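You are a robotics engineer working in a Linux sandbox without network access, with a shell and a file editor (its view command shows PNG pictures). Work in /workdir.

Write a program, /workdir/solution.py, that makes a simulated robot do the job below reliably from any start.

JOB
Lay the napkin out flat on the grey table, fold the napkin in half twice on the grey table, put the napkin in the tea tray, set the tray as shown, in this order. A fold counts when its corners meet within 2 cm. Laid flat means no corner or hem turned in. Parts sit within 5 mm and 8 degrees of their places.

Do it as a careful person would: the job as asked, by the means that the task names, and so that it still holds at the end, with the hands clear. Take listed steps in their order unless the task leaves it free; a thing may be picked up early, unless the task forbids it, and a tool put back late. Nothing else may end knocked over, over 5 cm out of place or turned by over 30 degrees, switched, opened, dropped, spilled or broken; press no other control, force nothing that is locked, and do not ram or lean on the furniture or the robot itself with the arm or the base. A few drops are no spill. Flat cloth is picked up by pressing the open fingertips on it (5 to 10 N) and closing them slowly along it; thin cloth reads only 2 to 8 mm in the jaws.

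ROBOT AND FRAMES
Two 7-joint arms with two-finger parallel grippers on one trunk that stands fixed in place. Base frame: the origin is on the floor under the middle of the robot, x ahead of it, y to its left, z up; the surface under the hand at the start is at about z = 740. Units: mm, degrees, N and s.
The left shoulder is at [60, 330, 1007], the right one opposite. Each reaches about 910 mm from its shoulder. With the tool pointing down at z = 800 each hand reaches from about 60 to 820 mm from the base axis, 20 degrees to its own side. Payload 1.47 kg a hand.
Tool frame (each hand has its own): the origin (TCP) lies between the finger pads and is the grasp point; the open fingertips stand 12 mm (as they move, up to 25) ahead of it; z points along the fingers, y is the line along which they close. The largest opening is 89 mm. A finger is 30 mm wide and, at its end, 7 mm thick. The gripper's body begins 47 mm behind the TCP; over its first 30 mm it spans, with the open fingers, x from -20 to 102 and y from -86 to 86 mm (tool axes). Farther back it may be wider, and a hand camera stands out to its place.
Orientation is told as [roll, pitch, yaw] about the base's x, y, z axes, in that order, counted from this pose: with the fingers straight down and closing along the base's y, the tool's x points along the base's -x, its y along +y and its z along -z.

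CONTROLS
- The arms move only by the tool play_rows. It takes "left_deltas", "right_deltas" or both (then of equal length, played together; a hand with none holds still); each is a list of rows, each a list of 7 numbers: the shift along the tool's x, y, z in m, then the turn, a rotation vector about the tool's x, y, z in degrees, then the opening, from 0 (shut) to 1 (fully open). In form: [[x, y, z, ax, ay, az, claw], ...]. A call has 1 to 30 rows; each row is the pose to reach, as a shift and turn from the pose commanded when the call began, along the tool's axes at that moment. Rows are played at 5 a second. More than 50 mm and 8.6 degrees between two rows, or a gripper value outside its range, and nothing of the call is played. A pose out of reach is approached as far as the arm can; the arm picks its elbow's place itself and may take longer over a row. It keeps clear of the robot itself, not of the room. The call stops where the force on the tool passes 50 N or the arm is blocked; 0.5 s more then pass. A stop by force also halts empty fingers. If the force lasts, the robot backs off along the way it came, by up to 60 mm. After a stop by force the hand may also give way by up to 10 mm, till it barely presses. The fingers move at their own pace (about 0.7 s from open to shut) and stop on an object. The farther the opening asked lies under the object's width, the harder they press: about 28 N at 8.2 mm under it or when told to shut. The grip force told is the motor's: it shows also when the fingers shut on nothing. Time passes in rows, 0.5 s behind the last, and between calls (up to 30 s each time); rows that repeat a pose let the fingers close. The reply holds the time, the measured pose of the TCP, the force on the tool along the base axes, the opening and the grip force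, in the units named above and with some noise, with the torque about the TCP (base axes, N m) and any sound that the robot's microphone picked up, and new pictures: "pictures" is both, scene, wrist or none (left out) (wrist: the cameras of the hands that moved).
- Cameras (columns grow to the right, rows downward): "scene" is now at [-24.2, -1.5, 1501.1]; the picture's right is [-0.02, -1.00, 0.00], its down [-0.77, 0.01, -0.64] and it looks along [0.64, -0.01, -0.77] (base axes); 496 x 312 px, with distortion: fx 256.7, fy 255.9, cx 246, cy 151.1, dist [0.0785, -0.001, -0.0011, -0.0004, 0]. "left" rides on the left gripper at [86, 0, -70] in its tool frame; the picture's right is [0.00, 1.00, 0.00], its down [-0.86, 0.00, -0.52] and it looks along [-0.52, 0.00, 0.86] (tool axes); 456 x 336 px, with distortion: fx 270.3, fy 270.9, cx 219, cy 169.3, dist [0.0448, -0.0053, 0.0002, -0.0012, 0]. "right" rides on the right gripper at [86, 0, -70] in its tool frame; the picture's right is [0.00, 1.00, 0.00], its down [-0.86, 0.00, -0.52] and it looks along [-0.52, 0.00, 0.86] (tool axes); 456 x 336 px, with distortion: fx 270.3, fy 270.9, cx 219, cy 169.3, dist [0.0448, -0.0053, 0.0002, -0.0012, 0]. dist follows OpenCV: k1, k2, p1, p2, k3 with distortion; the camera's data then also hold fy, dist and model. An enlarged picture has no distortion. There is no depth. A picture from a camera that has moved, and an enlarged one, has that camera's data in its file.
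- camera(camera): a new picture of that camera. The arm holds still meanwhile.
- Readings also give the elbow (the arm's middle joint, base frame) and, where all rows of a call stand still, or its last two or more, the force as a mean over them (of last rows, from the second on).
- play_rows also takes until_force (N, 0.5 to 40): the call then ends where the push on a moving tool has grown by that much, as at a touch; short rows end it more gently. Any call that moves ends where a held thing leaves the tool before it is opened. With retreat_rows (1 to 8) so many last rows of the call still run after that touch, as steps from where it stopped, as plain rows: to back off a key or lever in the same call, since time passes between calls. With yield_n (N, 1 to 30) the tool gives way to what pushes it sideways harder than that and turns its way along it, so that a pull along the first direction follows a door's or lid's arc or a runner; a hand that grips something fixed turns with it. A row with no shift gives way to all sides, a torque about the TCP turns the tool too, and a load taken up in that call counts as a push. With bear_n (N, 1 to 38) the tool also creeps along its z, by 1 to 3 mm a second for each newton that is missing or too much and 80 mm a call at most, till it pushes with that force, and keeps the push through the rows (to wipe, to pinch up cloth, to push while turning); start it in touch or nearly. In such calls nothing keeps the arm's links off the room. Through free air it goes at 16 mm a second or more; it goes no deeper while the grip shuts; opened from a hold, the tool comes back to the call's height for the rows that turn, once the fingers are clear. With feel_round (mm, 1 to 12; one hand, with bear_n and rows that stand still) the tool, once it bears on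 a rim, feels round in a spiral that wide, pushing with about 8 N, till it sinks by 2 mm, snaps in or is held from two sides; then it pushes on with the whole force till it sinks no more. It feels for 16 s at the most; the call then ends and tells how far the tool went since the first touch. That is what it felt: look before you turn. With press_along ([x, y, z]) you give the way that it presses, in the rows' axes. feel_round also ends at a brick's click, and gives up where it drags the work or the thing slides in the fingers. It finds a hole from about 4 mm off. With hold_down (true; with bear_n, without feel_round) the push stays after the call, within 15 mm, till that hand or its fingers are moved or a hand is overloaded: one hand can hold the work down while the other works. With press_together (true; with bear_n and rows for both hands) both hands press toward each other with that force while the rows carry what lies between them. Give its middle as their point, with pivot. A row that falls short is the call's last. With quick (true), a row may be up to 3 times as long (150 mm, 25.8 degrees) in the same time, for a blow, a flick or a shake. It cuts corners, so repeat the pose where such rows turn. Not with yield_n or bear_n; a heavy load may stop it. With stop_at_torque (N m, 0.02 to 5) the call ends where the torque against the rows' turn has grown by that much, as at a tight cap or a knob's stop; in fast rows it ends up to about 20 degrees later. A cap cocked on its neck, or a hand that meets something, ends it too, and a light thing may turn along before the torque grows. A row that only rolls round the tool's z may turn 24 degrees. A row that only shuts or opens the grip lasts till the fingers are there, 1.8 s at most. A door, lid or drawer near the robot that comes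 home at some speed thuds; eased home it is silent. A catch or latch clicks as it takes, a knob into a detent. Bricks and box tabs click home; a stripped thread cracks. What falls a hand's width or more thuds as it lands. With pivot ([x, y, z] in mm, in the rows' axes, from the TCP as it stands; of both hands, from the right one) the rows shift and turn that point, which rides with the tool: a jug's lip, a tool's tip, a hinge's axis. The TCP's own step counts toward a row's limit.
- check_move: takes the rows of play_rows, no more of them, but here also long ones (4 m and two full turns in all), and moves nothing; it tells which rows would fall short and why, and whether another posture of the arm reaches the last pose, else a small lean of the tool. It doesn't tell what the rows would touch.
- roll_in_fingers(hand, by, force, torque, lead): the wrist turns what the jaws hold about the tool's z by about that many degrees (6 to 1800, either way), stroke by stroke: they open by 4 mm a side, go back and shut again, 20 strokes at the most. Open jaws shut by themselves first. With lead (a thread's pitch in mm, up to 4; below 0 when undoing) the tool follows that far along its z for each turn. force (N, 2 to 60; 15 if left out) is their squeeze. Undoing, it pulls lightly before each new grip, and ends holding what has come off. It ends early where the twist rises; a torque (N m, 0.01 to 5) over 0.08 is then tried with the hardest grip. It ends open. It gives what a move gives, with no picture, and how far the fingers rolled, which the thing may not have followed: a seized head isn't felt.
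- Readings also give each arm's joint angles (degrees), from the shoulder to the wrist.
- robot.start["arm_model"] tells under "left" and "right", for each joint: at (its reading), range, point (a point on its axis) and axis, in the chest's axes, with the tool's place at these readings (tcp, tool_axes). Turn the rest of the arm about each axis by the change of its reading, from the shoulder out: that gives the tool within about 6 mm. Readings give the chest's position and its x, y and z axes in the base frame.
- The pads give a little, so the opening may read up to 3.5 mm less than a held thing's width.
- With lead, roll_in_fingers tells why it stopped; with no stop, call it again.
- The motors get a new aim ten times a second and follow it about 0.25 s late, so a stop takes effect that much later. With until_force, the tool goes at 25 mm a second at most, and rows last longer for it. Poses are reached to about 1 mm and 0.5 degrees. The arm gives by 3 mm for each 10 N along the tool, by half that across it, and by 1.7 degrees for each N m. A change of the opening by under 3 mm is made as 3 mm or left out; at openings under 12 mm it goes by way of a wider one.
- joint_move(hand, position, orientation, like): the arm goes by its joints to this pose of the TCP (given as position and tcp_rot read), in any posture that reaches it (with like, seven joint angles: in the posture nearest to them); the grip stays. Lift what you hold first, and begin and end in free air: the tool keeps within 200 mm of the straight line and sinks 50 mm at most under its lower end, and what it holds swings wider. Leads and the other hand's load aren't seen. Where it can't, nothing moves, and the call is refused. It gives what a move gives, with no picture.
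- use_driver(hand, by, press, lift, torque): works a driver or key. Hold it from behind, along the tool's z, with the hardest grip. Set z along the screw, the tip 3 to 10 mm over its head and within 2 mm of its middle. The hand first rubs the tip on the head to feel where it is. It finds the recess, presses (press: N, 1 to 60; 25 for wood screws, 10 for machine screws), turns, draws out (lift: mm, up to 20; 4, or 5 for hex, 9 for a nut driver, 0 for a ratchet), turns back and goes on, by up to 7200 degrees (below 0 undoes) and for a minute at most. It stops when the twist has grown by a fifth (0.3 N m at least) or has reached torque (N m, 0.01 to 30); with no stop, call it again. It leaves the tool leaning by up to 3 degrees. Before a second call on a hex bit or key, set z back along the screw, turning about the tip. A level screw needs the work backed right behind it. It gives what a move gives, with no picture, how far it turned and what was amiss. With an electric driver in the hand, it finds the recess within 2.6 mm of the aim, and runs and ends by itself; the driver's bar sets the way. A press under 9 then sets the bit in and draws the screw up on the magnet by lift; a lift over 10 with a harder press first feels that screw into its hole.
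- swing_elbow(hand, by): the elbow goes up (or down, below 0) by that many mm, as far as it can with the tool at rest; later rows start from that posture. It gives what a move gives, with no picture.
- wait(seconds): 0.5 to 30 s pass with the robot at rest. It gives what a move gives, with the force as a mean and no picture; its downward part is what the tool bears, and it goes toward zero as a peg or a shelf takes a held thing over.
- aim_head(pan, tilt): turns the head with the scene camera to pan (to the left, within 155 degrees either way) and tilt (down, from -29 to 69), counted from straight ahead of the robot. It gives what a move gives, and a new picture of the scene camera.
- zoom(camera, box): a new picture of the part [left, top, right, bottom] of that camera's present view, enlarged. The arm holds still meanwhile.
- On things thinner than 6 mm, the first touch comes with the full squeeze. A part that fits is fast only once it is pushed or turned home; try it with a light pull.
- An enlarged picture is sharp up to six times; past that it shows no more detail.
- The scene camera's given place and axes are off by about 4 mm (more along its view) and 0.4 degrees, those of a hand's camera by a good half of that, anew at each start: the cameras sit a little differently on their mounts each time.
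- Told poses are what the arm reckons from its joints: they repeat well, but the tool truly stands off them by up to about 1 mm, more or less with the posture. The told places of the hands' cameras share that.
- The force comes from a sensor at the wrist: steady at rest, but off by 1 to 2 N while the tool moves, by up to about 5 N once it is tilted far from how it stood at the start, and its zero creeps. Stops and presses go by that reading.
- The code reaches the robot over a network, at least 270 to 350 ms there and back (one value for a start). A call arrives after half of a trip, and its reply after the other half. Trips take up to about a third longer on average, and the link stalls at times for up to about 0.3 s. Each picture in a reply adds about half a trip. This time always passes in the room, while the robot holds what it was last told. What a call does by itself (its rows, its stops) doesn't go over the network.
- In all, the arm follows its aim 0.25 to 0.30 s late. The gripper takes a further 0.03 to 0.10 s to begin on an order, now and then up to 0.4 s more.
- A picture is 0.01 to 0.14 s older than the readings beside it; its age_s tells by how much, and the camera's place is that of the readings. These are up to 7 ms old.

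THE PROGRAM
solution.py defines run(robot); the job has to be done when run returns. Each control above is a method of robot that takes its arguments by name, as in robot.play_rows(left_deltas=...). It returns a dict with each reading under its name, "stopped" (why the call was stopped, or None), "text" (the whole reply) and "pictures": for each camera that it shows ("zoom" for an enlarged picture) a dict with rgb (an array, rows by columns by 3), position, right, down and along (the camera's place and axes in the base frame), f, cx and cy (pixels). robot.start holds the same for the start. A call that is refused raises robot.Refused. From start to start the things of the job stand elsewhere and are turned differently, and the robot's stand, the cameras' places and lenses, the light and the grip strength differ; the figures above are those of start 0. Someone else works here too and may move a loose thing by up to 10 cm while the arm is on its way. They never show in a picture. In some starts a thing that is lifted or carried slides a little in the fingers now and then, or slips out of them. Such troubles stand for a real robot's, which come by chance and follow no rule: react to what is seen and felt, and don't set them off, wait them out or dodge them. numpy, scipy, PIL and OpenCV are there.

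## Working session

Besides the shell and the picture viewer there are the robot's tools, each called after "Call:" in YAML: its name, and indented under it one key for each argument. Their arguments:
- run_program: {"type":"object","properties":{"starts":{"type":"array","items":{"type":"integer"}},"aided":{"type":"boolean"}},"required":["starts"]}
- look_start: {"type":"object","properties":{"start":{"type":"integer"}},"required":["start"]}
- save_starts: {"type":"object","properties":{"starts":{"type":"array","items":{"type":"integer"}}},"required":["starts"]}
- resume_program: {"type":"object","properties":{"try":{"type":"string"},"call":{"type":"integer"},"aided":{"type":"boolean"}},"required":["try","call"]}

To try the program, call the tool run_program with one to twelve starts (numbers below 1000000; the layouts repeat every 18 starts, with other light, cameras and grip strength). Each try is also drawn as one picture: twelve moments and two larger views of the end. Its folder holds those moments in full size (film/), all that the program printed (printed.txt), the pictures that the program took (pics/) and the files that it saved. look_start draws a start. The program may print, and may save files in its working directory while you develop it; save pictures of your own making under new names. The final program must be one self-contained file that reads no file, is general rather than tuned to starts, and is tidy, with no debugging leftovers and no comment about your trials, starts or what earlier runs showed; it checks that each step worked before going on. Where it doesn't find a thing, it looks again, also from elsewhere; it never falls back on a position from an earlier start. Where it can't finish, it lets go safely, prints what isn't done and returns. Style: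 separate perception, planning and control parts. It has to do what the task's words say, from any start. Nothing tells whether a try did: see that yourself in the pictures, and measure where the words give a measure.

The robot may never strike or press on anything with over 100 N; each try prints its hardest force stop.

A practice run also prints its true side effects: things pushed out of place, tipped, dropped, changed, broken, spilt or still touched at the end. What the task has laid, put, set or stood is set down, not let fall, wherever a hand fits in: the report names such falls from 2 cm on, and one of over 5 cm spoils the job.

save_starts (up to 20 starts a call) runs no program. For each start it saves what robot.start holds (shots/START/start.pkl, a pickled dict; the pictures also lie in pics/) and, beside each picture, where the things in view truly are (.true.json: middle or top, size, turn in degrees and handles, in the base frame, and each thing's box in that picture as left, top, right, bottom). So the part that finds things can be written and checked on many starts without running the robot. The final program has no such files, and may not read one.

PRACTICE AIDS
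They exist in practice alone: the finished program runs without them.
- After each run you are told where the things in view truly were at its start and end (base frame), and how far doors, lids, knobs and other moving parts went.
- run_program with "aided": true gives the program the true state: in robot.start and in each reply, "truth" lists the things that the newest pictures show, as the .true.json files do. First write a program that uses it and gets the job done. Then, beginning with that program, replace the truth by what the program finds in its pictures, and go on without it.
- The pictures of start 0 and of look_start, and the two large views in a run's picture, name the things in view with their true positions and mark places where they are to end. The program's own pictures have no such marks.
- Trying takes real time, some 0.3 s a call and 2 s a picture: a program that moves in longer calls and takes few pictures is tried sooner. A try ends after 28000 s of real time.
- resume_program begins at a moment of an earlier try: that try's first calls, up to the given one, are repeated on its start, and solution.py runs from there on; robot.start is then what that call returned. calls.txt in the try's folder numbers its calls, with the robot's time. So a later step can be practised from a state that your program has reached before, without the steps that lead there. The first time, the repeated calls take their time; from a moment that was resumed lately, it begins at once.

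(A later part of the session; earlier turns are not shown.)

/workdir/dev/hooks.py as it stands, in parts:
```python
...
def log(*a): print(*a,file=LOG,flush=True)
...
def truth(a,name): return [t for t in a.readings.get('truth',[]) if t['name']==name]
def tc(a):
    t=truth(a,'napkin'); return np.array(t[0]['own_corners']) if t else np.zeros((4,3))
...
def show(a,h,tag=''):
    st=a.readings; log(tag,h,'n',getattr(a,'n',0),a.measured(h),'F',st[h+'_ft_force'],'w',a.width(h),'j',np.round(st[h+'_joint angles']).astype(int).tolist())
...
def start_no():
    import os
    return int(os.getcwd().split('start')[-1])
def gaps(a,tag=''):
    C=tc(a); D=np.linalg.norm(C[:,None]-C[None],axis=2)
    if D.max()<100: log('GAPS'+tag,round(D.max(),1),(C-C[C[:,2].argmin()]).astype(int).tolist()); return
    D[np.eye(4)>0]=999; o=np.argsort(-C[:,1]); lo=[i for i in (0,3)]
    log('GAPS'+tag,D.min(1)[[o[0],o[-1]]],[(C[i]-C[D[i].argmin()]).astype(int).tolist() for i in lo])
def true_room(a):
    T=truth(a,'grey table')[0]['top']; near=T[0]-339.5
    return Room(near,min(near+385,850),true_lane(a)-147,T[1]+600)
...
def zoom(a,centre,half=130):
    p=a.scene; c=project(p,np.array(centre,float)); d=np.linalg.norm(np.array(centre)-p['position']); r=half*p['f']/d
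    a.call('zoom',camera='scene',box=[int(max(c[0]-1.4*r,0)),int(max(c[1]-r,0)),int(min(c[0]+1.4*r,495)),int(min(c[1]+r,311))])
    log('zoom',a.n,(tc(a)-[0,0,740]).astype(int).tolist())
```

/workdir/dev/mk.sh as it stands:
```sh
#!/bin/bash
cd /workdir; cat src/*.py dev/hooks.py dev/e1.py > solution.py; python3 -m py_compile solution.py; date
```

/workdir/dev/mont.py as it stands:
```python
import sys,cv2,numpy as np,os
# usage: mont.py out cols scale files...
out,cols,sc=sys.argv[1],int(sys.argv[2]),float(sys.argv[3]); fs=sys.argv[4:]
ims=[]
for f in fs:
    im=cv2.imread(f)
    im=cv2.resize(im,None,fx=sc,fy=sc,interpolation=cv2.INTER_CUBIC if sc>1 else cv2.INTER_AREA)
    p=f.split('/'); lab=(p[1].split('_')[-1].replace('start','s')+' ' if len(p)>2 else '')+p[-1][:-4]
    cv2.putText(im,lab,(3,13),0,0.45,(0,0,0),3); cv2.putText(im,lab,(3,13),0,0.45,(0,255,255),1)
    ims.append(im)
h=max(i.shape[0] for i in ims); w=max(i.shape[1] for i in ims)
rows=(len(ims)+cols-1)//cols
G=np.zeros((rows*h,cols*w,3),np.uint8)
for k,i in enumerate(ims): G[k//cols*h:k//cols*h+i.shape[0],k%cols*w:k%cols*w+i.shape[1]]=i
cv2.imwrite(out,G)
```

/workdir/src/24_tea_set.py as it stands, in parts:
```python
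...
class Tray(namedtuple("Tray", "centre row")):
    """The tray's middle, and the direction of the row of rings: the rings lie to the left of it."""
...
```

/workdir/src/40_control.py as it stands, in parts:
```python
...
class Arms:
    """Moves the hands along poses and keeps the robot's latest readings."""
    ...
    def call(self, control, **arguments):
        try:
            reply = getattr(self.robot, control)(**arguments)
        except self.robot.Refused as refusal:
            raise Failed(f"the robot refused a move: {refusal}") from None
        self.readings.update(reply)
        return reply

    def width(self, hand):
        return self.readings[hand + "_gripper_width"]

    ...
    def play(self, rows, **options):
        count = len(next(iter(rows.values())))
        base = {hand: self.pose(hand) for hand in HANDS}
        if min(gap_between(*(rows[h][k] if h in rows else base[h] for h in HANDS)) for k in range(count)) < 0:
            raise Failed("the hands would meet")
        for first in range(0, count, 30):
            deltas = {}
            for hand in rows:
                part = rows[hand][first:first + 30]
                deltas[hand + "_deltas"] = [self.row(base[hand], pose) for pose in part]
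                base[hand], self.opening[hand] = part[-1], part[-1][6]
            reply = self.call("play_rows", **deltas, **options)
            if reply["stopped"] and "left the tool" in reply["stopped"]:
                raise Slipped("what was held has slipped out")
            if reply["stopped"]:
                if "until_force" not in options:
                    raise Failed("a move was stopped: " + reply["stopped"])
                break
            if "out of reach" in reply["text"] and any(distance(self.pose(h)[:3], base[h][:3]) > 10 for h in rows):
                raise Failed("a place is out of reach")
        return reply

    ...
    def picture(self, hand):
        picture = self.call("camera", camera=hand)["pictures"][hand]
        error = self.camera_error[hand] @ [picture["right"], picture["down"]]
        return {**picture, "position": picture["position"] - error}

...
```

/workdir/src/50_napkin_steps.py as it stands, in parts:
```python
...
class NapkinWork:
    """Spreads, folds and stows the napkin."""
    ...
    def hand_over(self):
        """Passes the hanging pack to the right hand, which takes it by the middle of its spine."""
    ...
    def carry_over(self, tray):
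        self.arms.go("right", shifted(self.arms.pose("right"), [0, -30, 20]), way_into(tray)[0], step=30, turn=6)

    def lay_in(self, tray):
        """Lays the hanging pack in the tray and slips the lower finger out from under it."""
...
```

```bash
cd /workdir/runs/059_start202/pics && python3 /workdir/dev/mont.py /workdir/tmp/a.png 4 0.7 125_left.png 138_left.png 139_right.png 147_left.png 161_left.png 171_left.png 184_left.png 202_right.png 209_right.png 219_left.png 225_left.png 233_left.png; sed -n '150,182p' ../calls.txt | tr '\n' ';' | sed 's/play_rows/p/g'
```

```text
150 334.1 s camera;151 337.5 s joint_move;152 338.9 s p;153 341.3 s p;154 344.5 s p;155 347.4 s p;156 350.7 s p;157 354.2 s joint_move;158 355.6 s p;159 370.4 s p;160 380.4 s p;161 390.6 s p;162 393.6 s p;163 396.2 s p;164 400.6 s p;165 400.9 s camera;166 403.3 s p;167 408.9 s p;168 411.8 s p;169 415.2 s p;170 417.4 s p;171 417.7 s camera;172 420.7 s p;173 422.6 s joint_move;174 424.0 s p;175 426.4 s p;176 430.5 s joint_move;177 431.9 s p;178 433.0 s joint_move;179 434.5 s joint_move;180 434.8 s camera;181 436.8 s joint_move;182 437.0 s camera;
```

View /workdir/tmp/a.png

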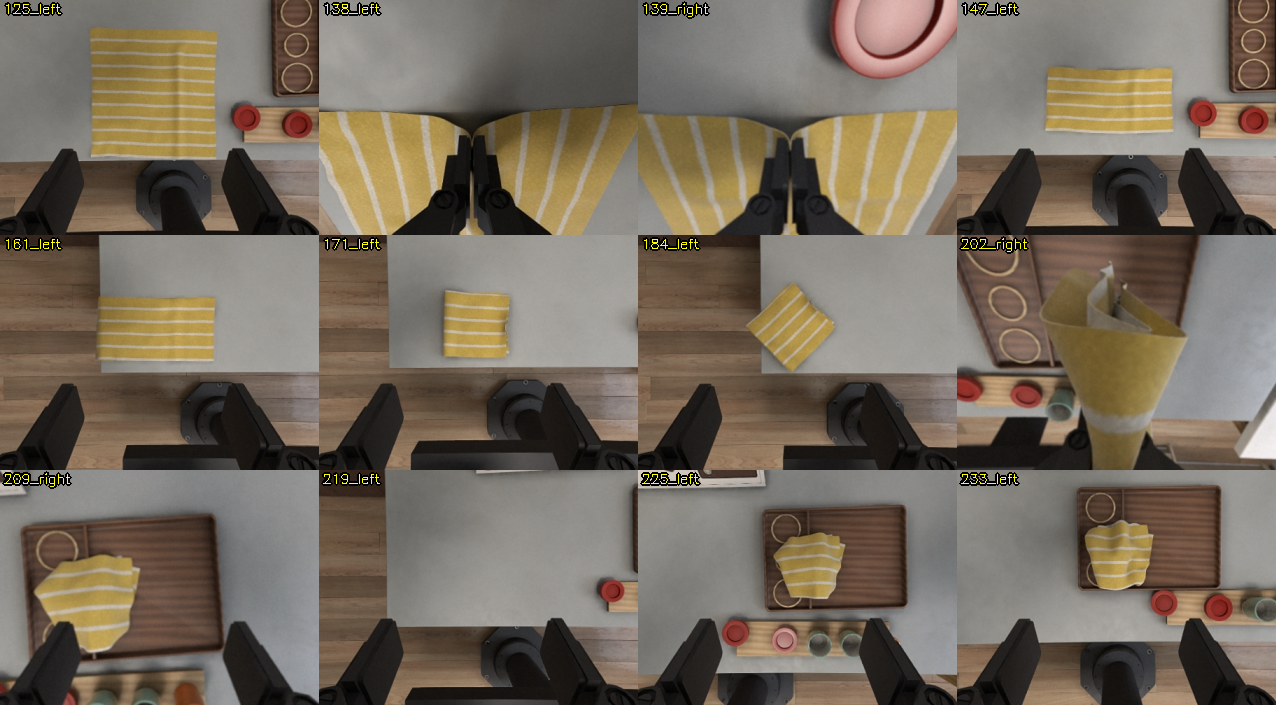

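```bash
cd /workdir && cat > dev/e1.py <<'EOF'
def scene(a): a.scene=a.call('camera',camera='scene')['pictures']['scene']
@guarded
def run(robot):
    a=Arms(robot); w=NapkinWork(a); scene(a); w.room=true_room(a); s=start_no(); show(a,'left')
    tr=[t for t in a.readings['truth'] if t['name']=='tea tray' and 'centre' in t][0]; T=Tray(np.array(tr['centre'][:2]),tr['yaw']+90)
    _m=Arms.move
    def move(s,ways,**k):
        r=_m(s,ways,**k); zoom(a,tc(a).mean(0)+[0,0,60],150); log('w',a.width('left'),a.width('right')); return r
    Arms.move=move
    w.hand_over(); w.carry_over(T); a.picture('right'); w.lay_in(T); gaps(a,'3'); log(np.array(truth(a,'napkin')[0]['centre'][:2])-T.bed)
EOF
bash dev/mk.sh
```

```text
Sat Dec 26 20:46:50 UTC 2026
```

Call:
resume_program:
  try: "059_start202"
  call: 155
  aided: true

```text
start 202: the program ran to its end; ended at 417 s after 25 calls; force stops 0; side effects: none; picture: runs/060_start202/film.png
truly, at the start (base frame, mm): napkin middle [588.0, 355.0, 759.0], its own corners [[508.0, 356.0, 741.0], [582.0, 435.0, 751.0], [721.0, 398.0, 741.0], [540.0, 274.0, 742.0]], 32% lying open; grey table top [700.0, -85.0, 740.0], turned 90.0 degrees; tea tray top [625.0, -358.0, 745.0], turned -88.0 degrees; tea tray middle [624.0, -308.0, 749.0], turned -88.0 degrees; red saucer middle [458.0, -86.0, 756.0], turned -73.0 degrees; green tea beaker middle [442.0, -268.0, 774.0], turned -90.0 degrees; red saucer middle [442.0, -196.0, 756.0], turned -90.0 degrees; green tea beaker middle [442.0, -336.0, 774.0], turned -90.0 degrees; copper tea caddy middle [442.0, -404.0, 779.0], turned -90.0 degrees; cup board middle [442.0, -260.0, 744.0], turned -90.0 degrees
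truly, at the end (base frame, mm): napkin middle [622.0, -322.0, 752.0], its own corners [[697.0, -392.0, 746.0], [687.0, -348.0, 747.0], [684.0, -394.0, 747.0], [666.0, -411.0, 747.0]], 27% lying open; grey table top [700.0, -85.0, 740.0], turned 90.0 degrees; tea tray top [625.0, -358.0, 745.0], turned -88.0 degrees; tea tray middle [624.0, -308.0, 749.0], turned -88.0 degrees; red saucer middle [458.0, -86.0, 756.0], turned -73.0 degrees; green tea beaker middle [442.0, -268.0, 774.0], turned -90.0 degrees; red saucer middle [442.0, -196.0, 756.0], turned -90.0 degrees; green tea beaker middle [442.0, -336.0, 774.0], turned -90.0 degrees; copper tea caddy middle [442.0, -404.0, 779.0], turned -90.0 degrees; cup board middle [442.0, -260.0, 744.0], turned -90.0 degrees; tea tray leaflet middle [878.0, 62.0, 873.0], turned -88.0 degrees
```

```bash
cd /workdir && cut -c1-150 runs/060_*/log.txt | sed 's/, /,/g' | grep -v ^sheet; python3 dev/mont.py tmp/a.png 4 0.6 $(ls runs/060*/pics/*zoom.png | head -9) runs/060*/pics/*right.png $(ls runs/059_start199/pics/*right.png | sed -n 4p)
```

```text
 left n 1 [440.8 431.6 984.   -0.2  -0.1   0.    0. ] F [0.1,-0.8,0.2] w 9.2 j [-142,23,133,129,-18,68,0]
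zoom 3 [[517,119,44],[532,104,50],[512,126,53],[514,144,53]]
w 8.1 88.4
zoom 6 [[522,119,44],[538,104,51],[515,126,53],[515,144,53]]
w 8.1 76.4
zoom 8 [[514,122,43],[527,103,50],[511,131,54],[511,149,53]]
w 8.1 2.3
zoom 10 [[514,114,42],[526,93,51],[510,125,54],[509,148,54]]
w 8.1 2.3
zoom 12 [[512,115,42],[526,94,51],[507,126,54],[506,148,54]]
w 8.1 2.3
zoom 14 [[510,-7,99],[536,-8,119],[505,8,99],[507,23,84]]
w 8.1 2.3
zoom 16 [[510,-8,99],[536,-8,119],[503,8,100],[507,22,84]]
w 30.0 2.3
hand_over n 16 t 399.5 [[510,-8,99],[536,-8,119],[503,8,100],[507,22,84]] 0.07 992.0 w 30.0 2.3
zoom 18 [[696,-360,114],[690,-327,134],[681,-369,115],[666,-366,100]]
w 30.0 2.3
zoom 21 [[701,-526,88],[694,-492,108],[686,-536,89],[671,-533,74]]
w 30.0 2.3
zoom 23 [[694,-393,6],[687,-350,6],[682,-395,7],[664,-411,6]]
w 30.0 2.3
zoom 25 [[697,-392,6],[687,-348,7],[684,-394,7],[666,-411,7]]
w 30.0 21.6
lay_in n 25 t 416.7 [[697,-392,6],[687,-348,7],[684,-394,7],[666,-411,7]] 0.27 772.0 w 30.0 21.6
GAPS3 66.4 [[0,0,0],[-10,44,1],[-13,-2,1],[-31,-19,1]]
[-3.7 36. ]
```

View /workdir/tmp/a.png

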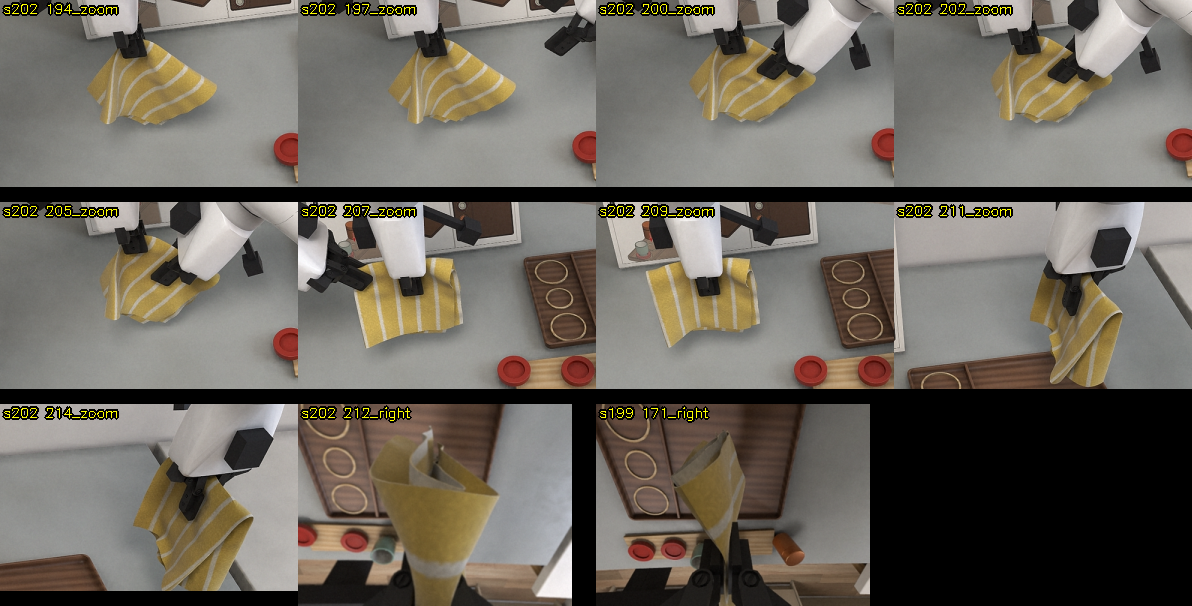

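```bash
cd /workdir && wc -l src/*.py && cat src/00_head.py src/10_geometry.py src/20_pictures.py
```

```text
   40 src/00_head.py
  128 src/10_geometry.py
  130 src/20_pictures.py
  180 src/22_napkin.py
  188 src/24_tea_set.py
  118 src/30_planning.py
   36 src/32_tea_plan.py
  143 src/40_control.py
  318 src/50_napkin_steps.py
  192 src/52_tray_steps.py
   39 src/60_job.py
 1512 total
"""Lay a napkin flat, fold it twice, put it in the tea tray and set the tray.

Parts: geometry, perception, planning, control, and the steps of the job.
Lengths are in mm, angles in degrees, places in the robot's base frame.
"""
from collections import namedtuple
from contextlib import suppress
from functools import partial

import cv2
import numpy as np
from scipy import ndimage, optimize
from scipy.spatial.transform import Rotation

HANDS = ("left", "right")
SIDE = {"left": 1, "right": -1}
SHOULDER = {"left": np.array([60.0, 330.0, 1007.0]), "right": np.array([60.0, -330.0, 1007.0])}
LEFT_HAND_RANGE = (850.0, -77.0)            # the farthest ahead and to the right that it can press on the table
HAND_CAMERA = np.array([86.0, 0.0, -70.0])  # in the tool's frame
CAMERA_SLANT = 31.0                         # between the hand camera's view and the fingers
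FULL_OPEN = 88.8
TABLE = 740.0                               # height of the table's top
NAPKIN = 294.0                              # side of the napkin
STRIPE = 6.0                                # width of its white stripes, one of which lies along a hem
STRIPE_PITCH = NAPKIN / 10
CORNERS = np.array([(1, 1), (-1, 1), (-1, -1), (1, -1)])
TRAY_SIZE = (230.0, 320.0)
TRAY_FLOOR = 5.0                            # over the table
TRAY_RIM = 18.0
BED_SIZE = (218.0, 208.0)                   # of the tray's compartment for the napkin


class Failed(Exception):
    """A step of the job could not be done."""


class Slipped(Failed):
    """What a hand held has left it."""


# ----------------------------------------------------------------------------
# Geometry
#
# A pose is an array [x, y, z, heading, lean_x, lean_y, opening]. The heading is the
# side on which the hand's camera sits, the lean is the way the fingers point away
# from straight down. Poses of this form can be blended linearly.
# ----------------------------------------------------------------------------

def unit(degrees):
    return np.array([np.cos(np.radians(degrees)), np.sin(np.radians(degrees))])


def azimuth(v):
    return float(np.degrees(np.arctan2(v[1], v[0])))


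def wrap(degrees, around=0.0):
    return (degrees - around + 180.0) % 360.0 - 180.0 + around


def distance(a, b):
    return float(np.linalg.norm(np.asarray(a, float) - b))


def leaning(lean):
    return Rotation.from_rotvec([lean[1], -lean[0], 0.0], degrees=True)


def tool_axes(heading, lean):
    """The tool's x, y and z as the columns of a matrix."""
    turn = leaning(lean) * Rotation.from_euler("z", heading, degrees=True)
    return turn.as_matrix() @ np.diag([1.0, -1.0, -1.0])


def axes_of(pose):
    return tool_axes(pose[3], pose[4:6])


def heading_and_lean(axes):
    along = axes[:, 2]
    lean = np.degrees(np.arctan2(np.hypot(*along[:2]), -along[2])) * unit(azimuth(along))
    return azimuth(leaning(lean).inv().apply(axes[:, 0])), lean


def finger_length(opening):
    """How far the fingertips stand ahead of the TCP: the fingers swing on links."""
    return np.sqrt(62.0 ** 2 - ((opening - 13.0) / 2) ** 2) - 36.8


def tcp_at(point, heading, lean=(0, 0), opening=0.0):
    return np.array([*point, heading, *lean, opening], float)


def pinch_at(point, heading, lean=(0, 0), opening=0.0):
    """The pose in which the fingertips, once shut, meet at the point."""
    return tcp_at(point - tool_axes(heading, lean)[:, 2] * finger_length(0.0), heading, lean, opening)


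def tips_at(point, heading, lean=(0, 0), opening=0.0):
    """The pose with the fingertips on either side of the point, their lowest edge at its height."""
    axes = tool_axes(heading, lean)
    tcp = point - axes[:, 2] * finger_length(opening)
    tcp[2] += 13.0 * abs(axes[2, 0]) + (opening / 2 + 5.0) * abs(axes[2, 1])
    return tcp_at(tcp, heading, lean, opening)


def lower_finger_at(point, heading, lean, opening):
    """The pose of a leaning tool with the inner edge of its lower fingertip at the point."""
    axes = tool_axes(heading, lean)
    upward = axes[:, 1] * np.sign(axes[2, 1])
    return tcp_at(point + upward * opening / 2 - axes[:, 2] * finger_length(opening), heading, lean, opening)


def camera_at(point, heading):
    """The pose in which the hand's camera is at the point and looks straight down."""
    lean = CAMERA_SLANT * unit(heading)
    return tcp_at(point - tool_axes(heading, lean) @ HAND_CAMERA, heading, lean, FULL_OPEN)


def over_table(xy, height):
    return np.array([xy[0], xy[1], TABLE + height])


def shifted(pose, by):
    return pose + np.r_[by, 0, 0, 0, 0]


def opened(pose, opening):
    return np.r_[pose[:6], opening]


def lean_to_reach(hand, point, spare=15.0):
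    """The least lean, away from the shoulder, with which the fingertips reach the point."""
    out = point[:2] - SHOULDER[hand][:2]
    for degrees in range(61):
        cos, sin = unit(degrees)
        wrist = (np.hypot(*out) - 76 * cos - 272 * sin, point[2] + 272 * cos - 76 * sin - SHOULDER[hand][2])
        if np.hypot(*wrist) < 648.0 - spare:
            break
    return degrees * unit(azimuth(out))


def arm_span(hand, pose):
    """How far the wrist is from the shoulder: the arm works well between 250 and 620."""
    along = axes_of(pose)[:, 2]
    wrist = pose[:3] - 247 * along - SHOULDER[hand]
    aside = np.linalg.norm(np.cross(wrist, along))
    return float(np.hypot(wrist @ along, aside - 76))


def hand_balls(pose):
    """Centres and radii of balls that wrap the fingers, the gripper, its camera and the wrist."""
    half = pose[6] / 2
    balls = [(92, 0, -78, 26), (62, 0, -110, 16), (-55, 0, -150, 25), (0, 0, -170, 48), (0, 0, -220, 52),
             (0, 0, -265, 55)]
    for side in (-1, 1):
        balls += [(0, side * (half + 4), 8, 18), (0, side * (half + 22), -40, 26), (0, side * 28, -80, 42),
                  (0, side * 28, -125, 42)]
    balls = np.array(balls, float)
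    return pose[:3] + balls[:, :3] @ axes_of(pose).T, balls[:, 3]


def gap_between(pose, other):
    (centres, radii), (other_centres, other_radii) = hand_balls(pose), hand_balls(other)
    spans = np.linalg.norm(centres[:, None] - other_centres[None], axis=2)
    return float((spans - radii[:, None] - other_radii[None]).min())


# ----------------------------------------------------------------------------
# Perception: pictures and the table
# ----------------------------------------------------------------------------

def project(picture, points):
    """Pixel places of points given in the base frame."""
    rays = np.asarray(points, float) - picture["position"]
    depth = np.maximum(rays @ picture["along"], 1e-3)
    x, y = rays @ picture["right"] / depth, rays @ picture["down"] / depth
    k1, k2, p1, p2, k3 = picture.get("dist", (0,) * 5)
    r2 = np.minimum(x * x + y * y, 4.0)
    gain = 1 + r2 * (k1 + r2 * (k2 + r2 * k3))
    x, y = (x * gain + 2 * p1 * x * y + p2 * (r2 + 2 * x * x), y * gain + p1 * (r2 + 2 * y * y) + 2 * p2 * x * y)
    return np.stack([picture["cx"] + picture["f"] * x, picture["cy"] + picture.get("fy", picture["f"]) * y], -1)


def sample(image, pixels):
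    """The image's values at any array of pixel places."""
    coordinates = [pixels[..., 1], pixels[..., 0]]
    if image.ndim == 2:
        return ndimage.map_coordinates(image, coordinates, output=float, order=1, mode="nearest")
    return np.stack([sample(image[..., k], pixels) for k in range(image.shape[2])], -1)


def tones(rgb):
    """Logarithms of brightness, red over green and green over blue: shade shifts only the first."""
    red, green, blue = np.moveaxis(np.log(np.asarray(rgb, np.float32) + 4), -1, 0)
    return np.stack([green, red - green, green - blue], -1)


def disc(radius):
    return cv2.getStructuringElement(cv2.MORPH_ELLIPSE, (2 * int(radius) + 1,) * 2)


def grown(mask, by):
    """The mask grown, or shrunk for a negative number, by so many pixels."""
    return (cv2.dilate if by > 0 else cv2.erode)(mask.astype(np.uint8), disc(abs(by))) > 0


def blobs(mask, least_area=1):
    """The mask's connected pieces, the largest first."""
    count, labels, stats, _ = cv2.connectedComponentsWithStats(mask.astype(np.uint8))
    areas = stats[:, cv2.CC_STAT_AREA]
    return [labels == k for k in sorted(range(1, count), key=lambda k: -areas[k]) if areas[k] >= least_area]


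def fit_line(along, across, tolerance):
    """Offset and slope of the line through most of the points, and the share of them on it."""
    slopes = np.linspace(-0.12, 0.12, 49)
    misses = [np.median(abs(across - s * along - np.median(across - s * along))) for s in slopes]
    slope = slopes[int(np.argmin(misses))]
    offset = np.median(across - slope * along)
    for _ in range(3):
        near = abs(across - offset - slope * along) < tolerance
        if near.sum() > 5:
            slope, offset = np.polyfit(along[near], across[near], 1)
    return offset, slope, near.mean()


class TopView:
    """A picture redrawn as if from straight above: columns run along x, rows along y."""

    def __init__(self, picture, centre, half, scale=1.0, height=TABLE, fingers=False):
        self.picture, self.scale, self.height = picture, scale, height
        self.origin = np.asarray(centre[:2], float) - half
        steps = np.arange(0, 2 * half, scale)
        self.x, self.y = np.meshgrid(self.origin[0] + steps, self.origin[1] + steps)
        pixels = project(picture, np.stack([self.x, self.y, np.full_like(self.x, height)], -1)).astype(np.float32)
        column, row = pixels[..., 0], pixels[..., 1]
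        rows, columns = picture["rgb"].shape[:2]
        self.seen = (column > 1) & (column < columns - 2) & (row > 1) & (row < rows - 2)
        self.rgb = cv2.remap(picture["rgb"], column, row, cv2.INTER_CUBIC, borderMode=cv2.BORDER_REPLICATE)
        self.tones = tones(cv2.GaussianBlur(self.rgb.astype(np.float32), (0, 0), 0.8))
        if fingers:
            beside = (row > 0.6 * rows) & (abs(column - picture["cx"]) > 0.16 * columns)
            black = (self.tones[..., 0] < np.median(self.tones[..., 0][self.seen]) - 0.6) & (self.tones[..., 1] < 0.25)
            self.seen &= ~grown(beside & black, 5 / scale)

    def place(self, pixels):
        return self.origin + np.asarray(pixels, float) * self.scale

    def pixel(self, places):
        return (np.asarray(places, float) - self.origin) / self.scale

    def at(self, image, places):
        return sample(image, self.pixel(places))

    def places(self, mask):
        return np.stack([self.x[mask], self.y[mask]], 1)


class Edge(namedtuple("Edge", "offset slope")):
    """An edge of the table: x as a function of y for the near one, y of x for the left one."""

    def __call__(self, along):
        return self.offset + self.slope * along


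def find_edge(view, inside, hidden, side):
    """The first long straight step in colour, going from a point on the table to its near or left side."""
    arrange = (lambda a: a[:, ::-1]) if side == "near" else (lambda a: np.swapaxes(a, 0, 1))
    outward, along = (view.x, view.y) if side == "near" else (view.y, view.x)
    start = inside[0 if side == "near" else 1]
    outward, along = arrange(outward)[0], arrange(along)[:, 0]
    colours = ndimage.gaussian_filter(arrange(view.tones) * [1.0, 2.0, 2.0], (2, 0, 0))
    step = np.linalg.norm(ndimage.gaussian_filter1d(colours, 1.5, axis=1, order=1), axis=2) / view.scale
    usable = arrange(grown(view.seen, -4) & ~grown(hidden, 14 / view.scale))
    strong = ndimage.maximum_filter1d(step > 0.035, 5, axis=1) & usable
    first = int(np.argmin(abs(outward - start)))
    rows = np.arange(len(along))
    best = []
    for slope in np.linspace(-0.1, 0.1, 21):
        columns = np.arange(len(outward))[None] + np.round(slope * (rows - rows.mean())).astype(int)[:, None]
        columns = np.clip(columns, 0, len(outward) - 1)
        hits = strong[rows[:, None], columns].sum(0) * view.scale
        room = usable[rows[:, None], columns].sum(0) * view.scale
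        best += [(k, hits[k], columns[:, k]) for k in np.flatnonzero((hits > 120) & (hits > 0.55 * room)) if k > first]
    if not best:
        return None
    nearest = min(k for k, _, _ in best)
    line = max((c for c in best if c[0] < nearest + 16 / view.scale), key=lambda c: c[1])[2]
    points = []
    for row in np.flatnonzero(strong[rows, line]):
        window = np.arange(max(line[row] - 5, 0), min(line[row] + 6, len(outward)))
        weights = np.maximum(step[row, window] - 0.6 * step[row, window].max(), 0)
        points.append((along[row], np.average(outward[window], weights=weights + 1e-9)))
    offset, slope, _ = fit_line(*np.transpose(points), 1.5)
    return Edge(offset, slope)
```

```bash
cd /workdir && cat src/22_napkin.py src/30_planning.py
```

```text
# ----------------------------------------------------------------------------
# Perception: the napkin
# ----------------------------------------------------------------------------

Room = namedtuple("Room", "near far right left")  # the free part of the table that the left hand can work on
FAR, LEFT, NEAR, RIGHT = range(4)                 # the sides of the napkin


def yellowness(colours):
    """High for the napkin's yellow, near zero for grey, white and wood in any light."""
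    return colours[..., 2] - np.maximum(colours[..., 1], 0.12 - colours[..., 1])


class Cloth:
    """The napkin as it lies in a top view."""

    def __init__(self, view, mask, yellow):
        self.view, self.mask, self.yellow = view, mask, yellow
        self.area = mask.sum() * view.scale ** 2
        self.centre = view.places(mask).mean(0)
        self.whole = not (grown(mask, 3) & ~view.seen).any()
        contour = max(cv2.findContours(mask.astype(np.uint8), cv2.RETR_EXTERNAL, cv2.CHAIN_APPROX_NONE)[0], key=len)
        points = view.place(contour[:, 0])
        if cv2.contourArea(contour, oriented=True) < 0:
            points = points[::-1]
        run = np.r_[0, np.cumsum(np.linalg.norm(np.diff(points, axis=0), axis=1))]
        # The outline runs anticlockwise in steps of 2 mm.
        self.outline = np.stack([np.interp(np.arange(0, run[-1], 2.0), run, points[:, k]) for k in (0, 1)], 1)

    def across_stripes(self, places, blur=8.0):
        """The direction across the stripes at each place."""
        inner = grown(self.mask, -4 / self.view.scale)
        slope_y, slope_x = np.gradient(cv2.GaussianBlur(self.yellow, (0, 0), 1.0 / self.view.scale))
        doubled = [cv2.GaussianBlur(part * inner, (0, 0), blur / self.view.scale)
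                   for part in (slope_x ** 2 - slope_y ** 2, 2 * slope_x * slope_y)]
        angle = np.arctan2(self.view.at(doubled[1], places), self.view.at(doubled[0], places)) / 2
        return np.stack([np.cos(angle), np.sin(angle)], -1)

    def tangents(self, reach=5):
        chords = np.roll(self.outline, -reach, 0) - np.roll(self.outline, reach, 0)
        return chords / np.maximum(np.linalg.norm(chords, axis=1, keepdims=True), 1e-6)


def find_cloth(view):
    """The napkin in a top view, or None."""
    yellow = yellowness(view.tones)
    seeds = grown(grown((yellow > 0.22) & view.seen, -2 / view.scale), 8 / view.scale)
    pieces = blobs(seeds, 3000 / view.scale ** 2)
    if not pieces:
        return None
    around = grown(pieces[0], 30 / view.scale) & ~grown(pieces[0], 6 / view.scale) & view.seen
    ground, cloth = np.median(yellow[around]), np.percentile(yellow[pieces[0]], 65)
    yellow = ((yellow - ground) / (cloth - ground)).astype(np.float32)
    mask = (yellow > 0.45) & grown(pieces[0], 12 / view.scale) & view.seen
    mask = grown(grown(mask, -1 / view.scale), 1 / view.scale)
    mask = grown(grown(mask, 7 / view.scale), -7 / view.scale)
    return Cloth(view, ndimage.binary_fill_holes(blobs(mask)[0]), yellow)


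def longest_hem(cloth):
    """The longest stretch of the outline on which the stripes end, and its inward normals."""
    tangents = cloth.tangents()
    inward = tangents[:, ::-1] * [-1, 1]
    across = cloth.across_stripes(cloth.outline + 12 * inward)
    deep = cloth.view.at(cloth.mask.astype(float), cloth.outline + 40 * inward) > 0.5
    score = np.where((abs((across * tangents).sum(1)) > 0.7) & deep, 1.0, -1.5)
    best, total, first = (0.0, 0, 1), 0.0, 0
    for k, value in enumerate(np.tile(score, 2)):
        total, first = (total + value, first) if total > 0 else (value, k)
        if total > best[0] and k - first < len(score):
            best = (total, first, k + 1)
    stretch = np.arange(best[1], best[2]) % len(score)
    return cloth.outline[stretch], inward[stretch]


class Sheet:
    """The rectangle that fits the napkin's outline. Side k faces the direction angle + 90 k."""

    def __init__(self, cloth):
        outline, tangents = cloth.outline, cloth.tangents(8)
        angles = np.arctan2(tangents[:, 1], tangents[:, 0])
        angle = np.angle(np.exp(4j * angles).sum()) / 4
        for _ in range(3):
            angle = np.angle(np.exp(4j * angles[np.cos(4 * (angles - angle)) > 0.85]).sum() + 1e-6) / 4
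        self.angle = float(np.degrees(angle))
        self.normals = np.array([unit(self.angle + 90 * k) for k in range(4)])
        self.sides = np.zeros(4)
        for k, normal in enumerate(self.normals):
            out = outline @ normal
            on_side = (out > out.max() - 25) & (abs(tangents @ normal) < 0.25)
            self.sides[k] = np.median(out[on_side]) if on_side.any() else out.max()
        corner_gaps = np.linalg.norm(outline[None] - self.corners[:, None], axis=2).min(1)
        self.worst_gap = max(corner_gaps.max(), abs((outline @ self.normals.T - self.sides).max(1)).max())
        self.bluntness = [self.missing_tip(outline, k) for k in range(4)]
        self.add_white_hem(cloth)

    def missing_tip(self, outline, k):
        """By how much corner k falls short of the point where the two hems beside it would meet."""
        inside = (self.corners[k] - outline) @ self.normals[[k, (k + 1) % 4]].T
        hems = [inside[(along > 32) & (along < 75) & (across < 28), i] for i, (across, along)
                in enumerate((inside.T, inside.T[::-1]))]
        return (inside.sum(1).min() - sum(np.median(hem) if len(hem) else 0 for hem in hems)) / np.sqrt(2)

    def add_white_hem(self, cloth):
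        """The yellow outline leaves out a white hem: it lies along the stripes, on the paler side."""
        across = cloth.across_stripes(self.centre[None], 40.0)[0]
        first = int(abs(across @ self.normals[1]) > 0.7)
        paleness = cloth.view.tones[..., 0] + cloth.view.tones[..., 2]
        scores = []
        for k in (first, first + 2):
            hem = np.linspace(self.corners[k - 1], self.corners[k], 30)[3:-3]
            on, beyond = (cloth.view.at(paleness, hem + out * self.normals[k]) for out in (4, 11))
            scores.append(np.median(on - beyond))
        self.white_side = first + 2 * int(scores[1] > scores[0])
        self.sides[self.white_side] += STRIPE

    @property
    def corners(self):
        """Corner k lies between the sides k and k + 1."""
        feet = self.sides[:, None] * self.normals
        return feet + np.roll(feet, -1, 0)

    @property
    def centre(self):
        return self.corners.mean(0)

    @property
    def size(self):
        return self.sides[:2] + self.sides[2:]


def stripe_edge(cloth, sheet, place, inward):
    """The point of a side hem, near the place, that lies a whole number of stripes from the white hem."""
    if sheet.white_side in (LEFT, RIGHT):
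        return place
    runs, lanes = np.arange(-20.0, 20.1, 0.5), np.multiply.outer(np.arange(0.0, 24.0, 2.0), inward)
    ahead = -sheet.normals[sheet.white_side]
    yellow = cloth.view.at(cloth.yellow, place + lanes[:, None] + np.multiply.outer(runs + STRIPE / 2, ahead)).mean(0)
    yellow = ndimage.gaussian_filter1d(yellow, STRIPE, mode="nearest") + (abs(runs) > STRIPE_PITCH / 2)
    return place + runs[yellow.argmin()] * ahead


def centre_line(cloth, sheet):
    """Where the line along the middle of a strip meets its right hem, and that line's direction."""
    places = cloth.view.places(cloth.mask)
    runs = places @ sheet.normals[LEFT]
    right, left = (places[abs(runs - run) < 12].mean(0) for run in (25 - sheet.sides[RIGHT], sheet.sides[LEFT] - 40))
    along = unit(azimuth(left - right))
    return right - 25 * along, along


def find_room(cloth):
    """The free part of the table round the napkin, or None if an edge is not in the picture."""
    view = cloth.view
    left = find_edge(view, cloth.centre, cloth.mask, "left")
    near = left and find_edge(view, cloth.centre, cloth.mask | (view.y > left(view.x)), "near")
    if near is None:
        return None
    near = near(cloth.centre[1] - 100)
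    left = left(near + 110)
    table = (view.x > near + 10) & (view.x < near + 400) & (view.y < left - 10) & view.seen & ~grown(cloth.mask, 15)
    warmth = view.tones[..., 1] - np.median(view.tones[..., 1][table])
    things = grown(grown(table & (warmth > 0.1) & (view.y < cloth.centre[1] - 150), -4), 4)
    far, right = LEFT_HAND_RANGE
    return Room(near, min(near + 385, far), max(view.y[things].max(initial=-np.inf) + 30, right), left)


def overlength(picture, place, sheet, inward):
    """By how much more cloth lies on the far side of a pinched place than on its near side."""
    view = TopView(picture, place, 200)
    runs, lanes = np.arange(45.0, 170.0), np.multiply.outer(np.arange(50.0, 75.0, 4.0), inward)
    lengths = []
    for way in sheet.normals[[FAR, NEAR]]:
        yellow = view.at(yellowness(view.tones), place + lanes[:, None] + np.multiply.outer(runs, way))
        cloth = np.pad(yellow > np.percentile(yellow[:, :50], 70) / 2, ((0, 0), (20, 20)))
        cloth = ndimage.binary_closing(cloth, np.ones((1, 13)))[:, 20:]
        lengths.append(np.median([row.argmax() + row[row.argmax():].argmin() for row in cloth]))
    return lengths[0] - lengths[1] + STRIPE * {FAR: 1, NEAR: -1}.get(sheet.white_side, 0)


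# ----------------------------------------------------------------------------
# Planning: the napkin
# ----------------------------------------------------------------------------

Grip = namedtuple("Grip", "place heading")
HANG = 110.0  # how far the pack hangs under the fingertips that hold its spine


def hem_middle(cloth):
    """A place just inside the middle of the longest free hem, heading into the cloth."""
    hem, inward = longest_hem(cloth)
    middle = len(hem) // 2
    heading = azimuth(inward[max(middle - 10, 0):middle + 10].mean(0))
    return Grip(hem[middle] + 22 * unit(heading), wrap(heading, 90))


def within(room, place, margin):
    return np.clip(place, [room.near + margin, room.right + margin], [room.far - margin, room.left - margin])


def corner_towards(cloth, room, direction, inset=38.0):
    """A place to press on, just inside the cloth's farthest point in that direction."""
    tip = cloth.outline[np.argmax(cloth.outline @ unit(direction))]
    place = tip - inset * unit(azimuth(tip - cloth.centre))
    return np.array([max(place[0], room.near + 22), min(place[1], room.left - 22)])


def room_corner(room, direction):
    """How far a corner of the cloth may be drawn in that direction."""
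    ahead, leftward = unit(direction) > 0
    return np.array([room.far - 65 if ahead else room.near + 70, room.left - 40 if leftward else room.right + 35])


def brushing(hand, sheet, corner):
    """The poses that skim the shut fingertips outward over a corner of the sheet."""
    tip, inward = sheet.corners[corner], -unit(sheet.angle + 45 + 90 * corner)
    lean = lean_to_reach(hand, over_table(tip, 60))
    return [tips_at(over_table(tip + inset * inward, height), 0, lean)
            for inset, height in ((40, 70), (40, 12), (38, 4), (38, 4), (20, 4), (0, 4), (-6, 4), (-6, 60))]


def is_open(sheet, slack):
    """Whether the napkin shows its whole square, with no corner or hem turned in."""
    return sheet.worst_gap < 11 and max(sheet.bluntness) < 9 and sheet.size.min() > NAPKIN - slack


def is_nearly_open(sheet):
    return sheet.worst_gap < 45 and sheet.size.min() > NAPKIN - 30


def has_size(sheet, depth, width):
    return sheet.worst_gap < 30 and (abs(sheet.size - [depth, width]) < 28).all()


def middle_line(cloth, sheet):
    """For each hand its end of the line that halves the sheet from left to right, its camera outside."""
    left, right = (stripe_edge(cloth, sheet, sheet.centre + (sheet.size[1] / 2 - 14) * outward, -outward)
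                   for outward in sheet.normals[[LEFT, RIGHT]])
    return {"left": Grip(left, azimuth(left - right)), "right": Grip(right, azimuth(right - left))}


def ready_to_fold(sheet, room):
    """Whether the sheet lies wholly on the table, where both hands can take it."""
    on_table = sheet.corners[:, 0].min() > room.near and sheet.corners[:, 1].max() < room.left
    reach = distance(sheet.corners[2:].mean(0), SHOULDER["right"][:2])
    return on_table and reach < 690 and abs(sheet.angle) < 20


def folding_place(room):
    return np.array([room.near + 175, room.right + NAPKIN / 2])


def tow(sheet, side, centre, inset=30.0):
    """Where to press inside that side, and where to draw that place to, to bring the sheet square to a new centre."""
    out, heading = sheet.size[side % 2] / 2 - inset, 90 * (side % 2)
    return (Grip(sheet.centre + out * sheet.normals[side], heading + sheet.angle),
            Grip(centre + out * unit(90 * side), heading))


def overhanging(sheet, room, side, by):
    """The sheet's centre when its near or its left side hangs so far over the table's edge."""
    (x, y), (depth, width) = folding_place(room), sheet.size
    return np.array([room.near - by + depth / 2, y] if side == NEAR else [x, room.left + by - width / 2])


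def leaning_back(hand, point, heading, by):
    """The pinch whose fingers point back towards the robot by as near that angle as the arm's reach allows."""
    poses = [pinch_at(point, heading, (change - by, 0)) for change in sorted(np.arange(-30, 60, 2.5), key=abs)]
    return min(poses, key=lambda pose: max(abs(arm_span(hand, pose) - 435) - 190, 0))


def carrying(point, heading, slant, tilt=0.0):
    """The pose that holds a hanging pack by its upper edge, which runs along the heading.

    The fingers come in at the slant within the pack's plane; the tilt turns that plane about the edge.
    """
    turn = Rotation.from_rotvec([*tilt * unit(heading), 0], degrees=True).as_matrix()
    return pinch_at(point, *heading_and_lean(turn @ tool_axes(heading, slant * unit(heading))))


def handing_over(place, slant):
    """The left hand's pose at the pack's closed corner, and the right hand's round the middle of its spine."""
    spine, inward = (np.r_[0, unit(slant + turn)] for turn in (-135, -45))
    corner = over_table(place, 220)
    return carrying(corner, 90, slant), carrying(corner + 60 * spine + 15 * inward, -90, -45 - slant)


def way_into(tray):
    """The right hand's poses that draw a hanging pack over the tray's right rim, which combs its corners straight."""
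    heading = (tray.row + 90) % 180 - 90
    path = ((0, 200, 0), (165, 175, 0), (165, HANG + 12, 0), (120, HANG - 2, 5), (75, HANG - 8, 15), (35, 85, 28),
            (-5, 55, 40), (-42, 26, 45))
    for slant in range(0, 31, 2):
        poses = [carrying(over_table(tray.bed + run * unit(heading - 90), height), heading, slant, -tilt)
                 for run, height, tilt in path]
        if max(arm_span("right", pose) for pose in poses) < 635:
            break
    return poses
```

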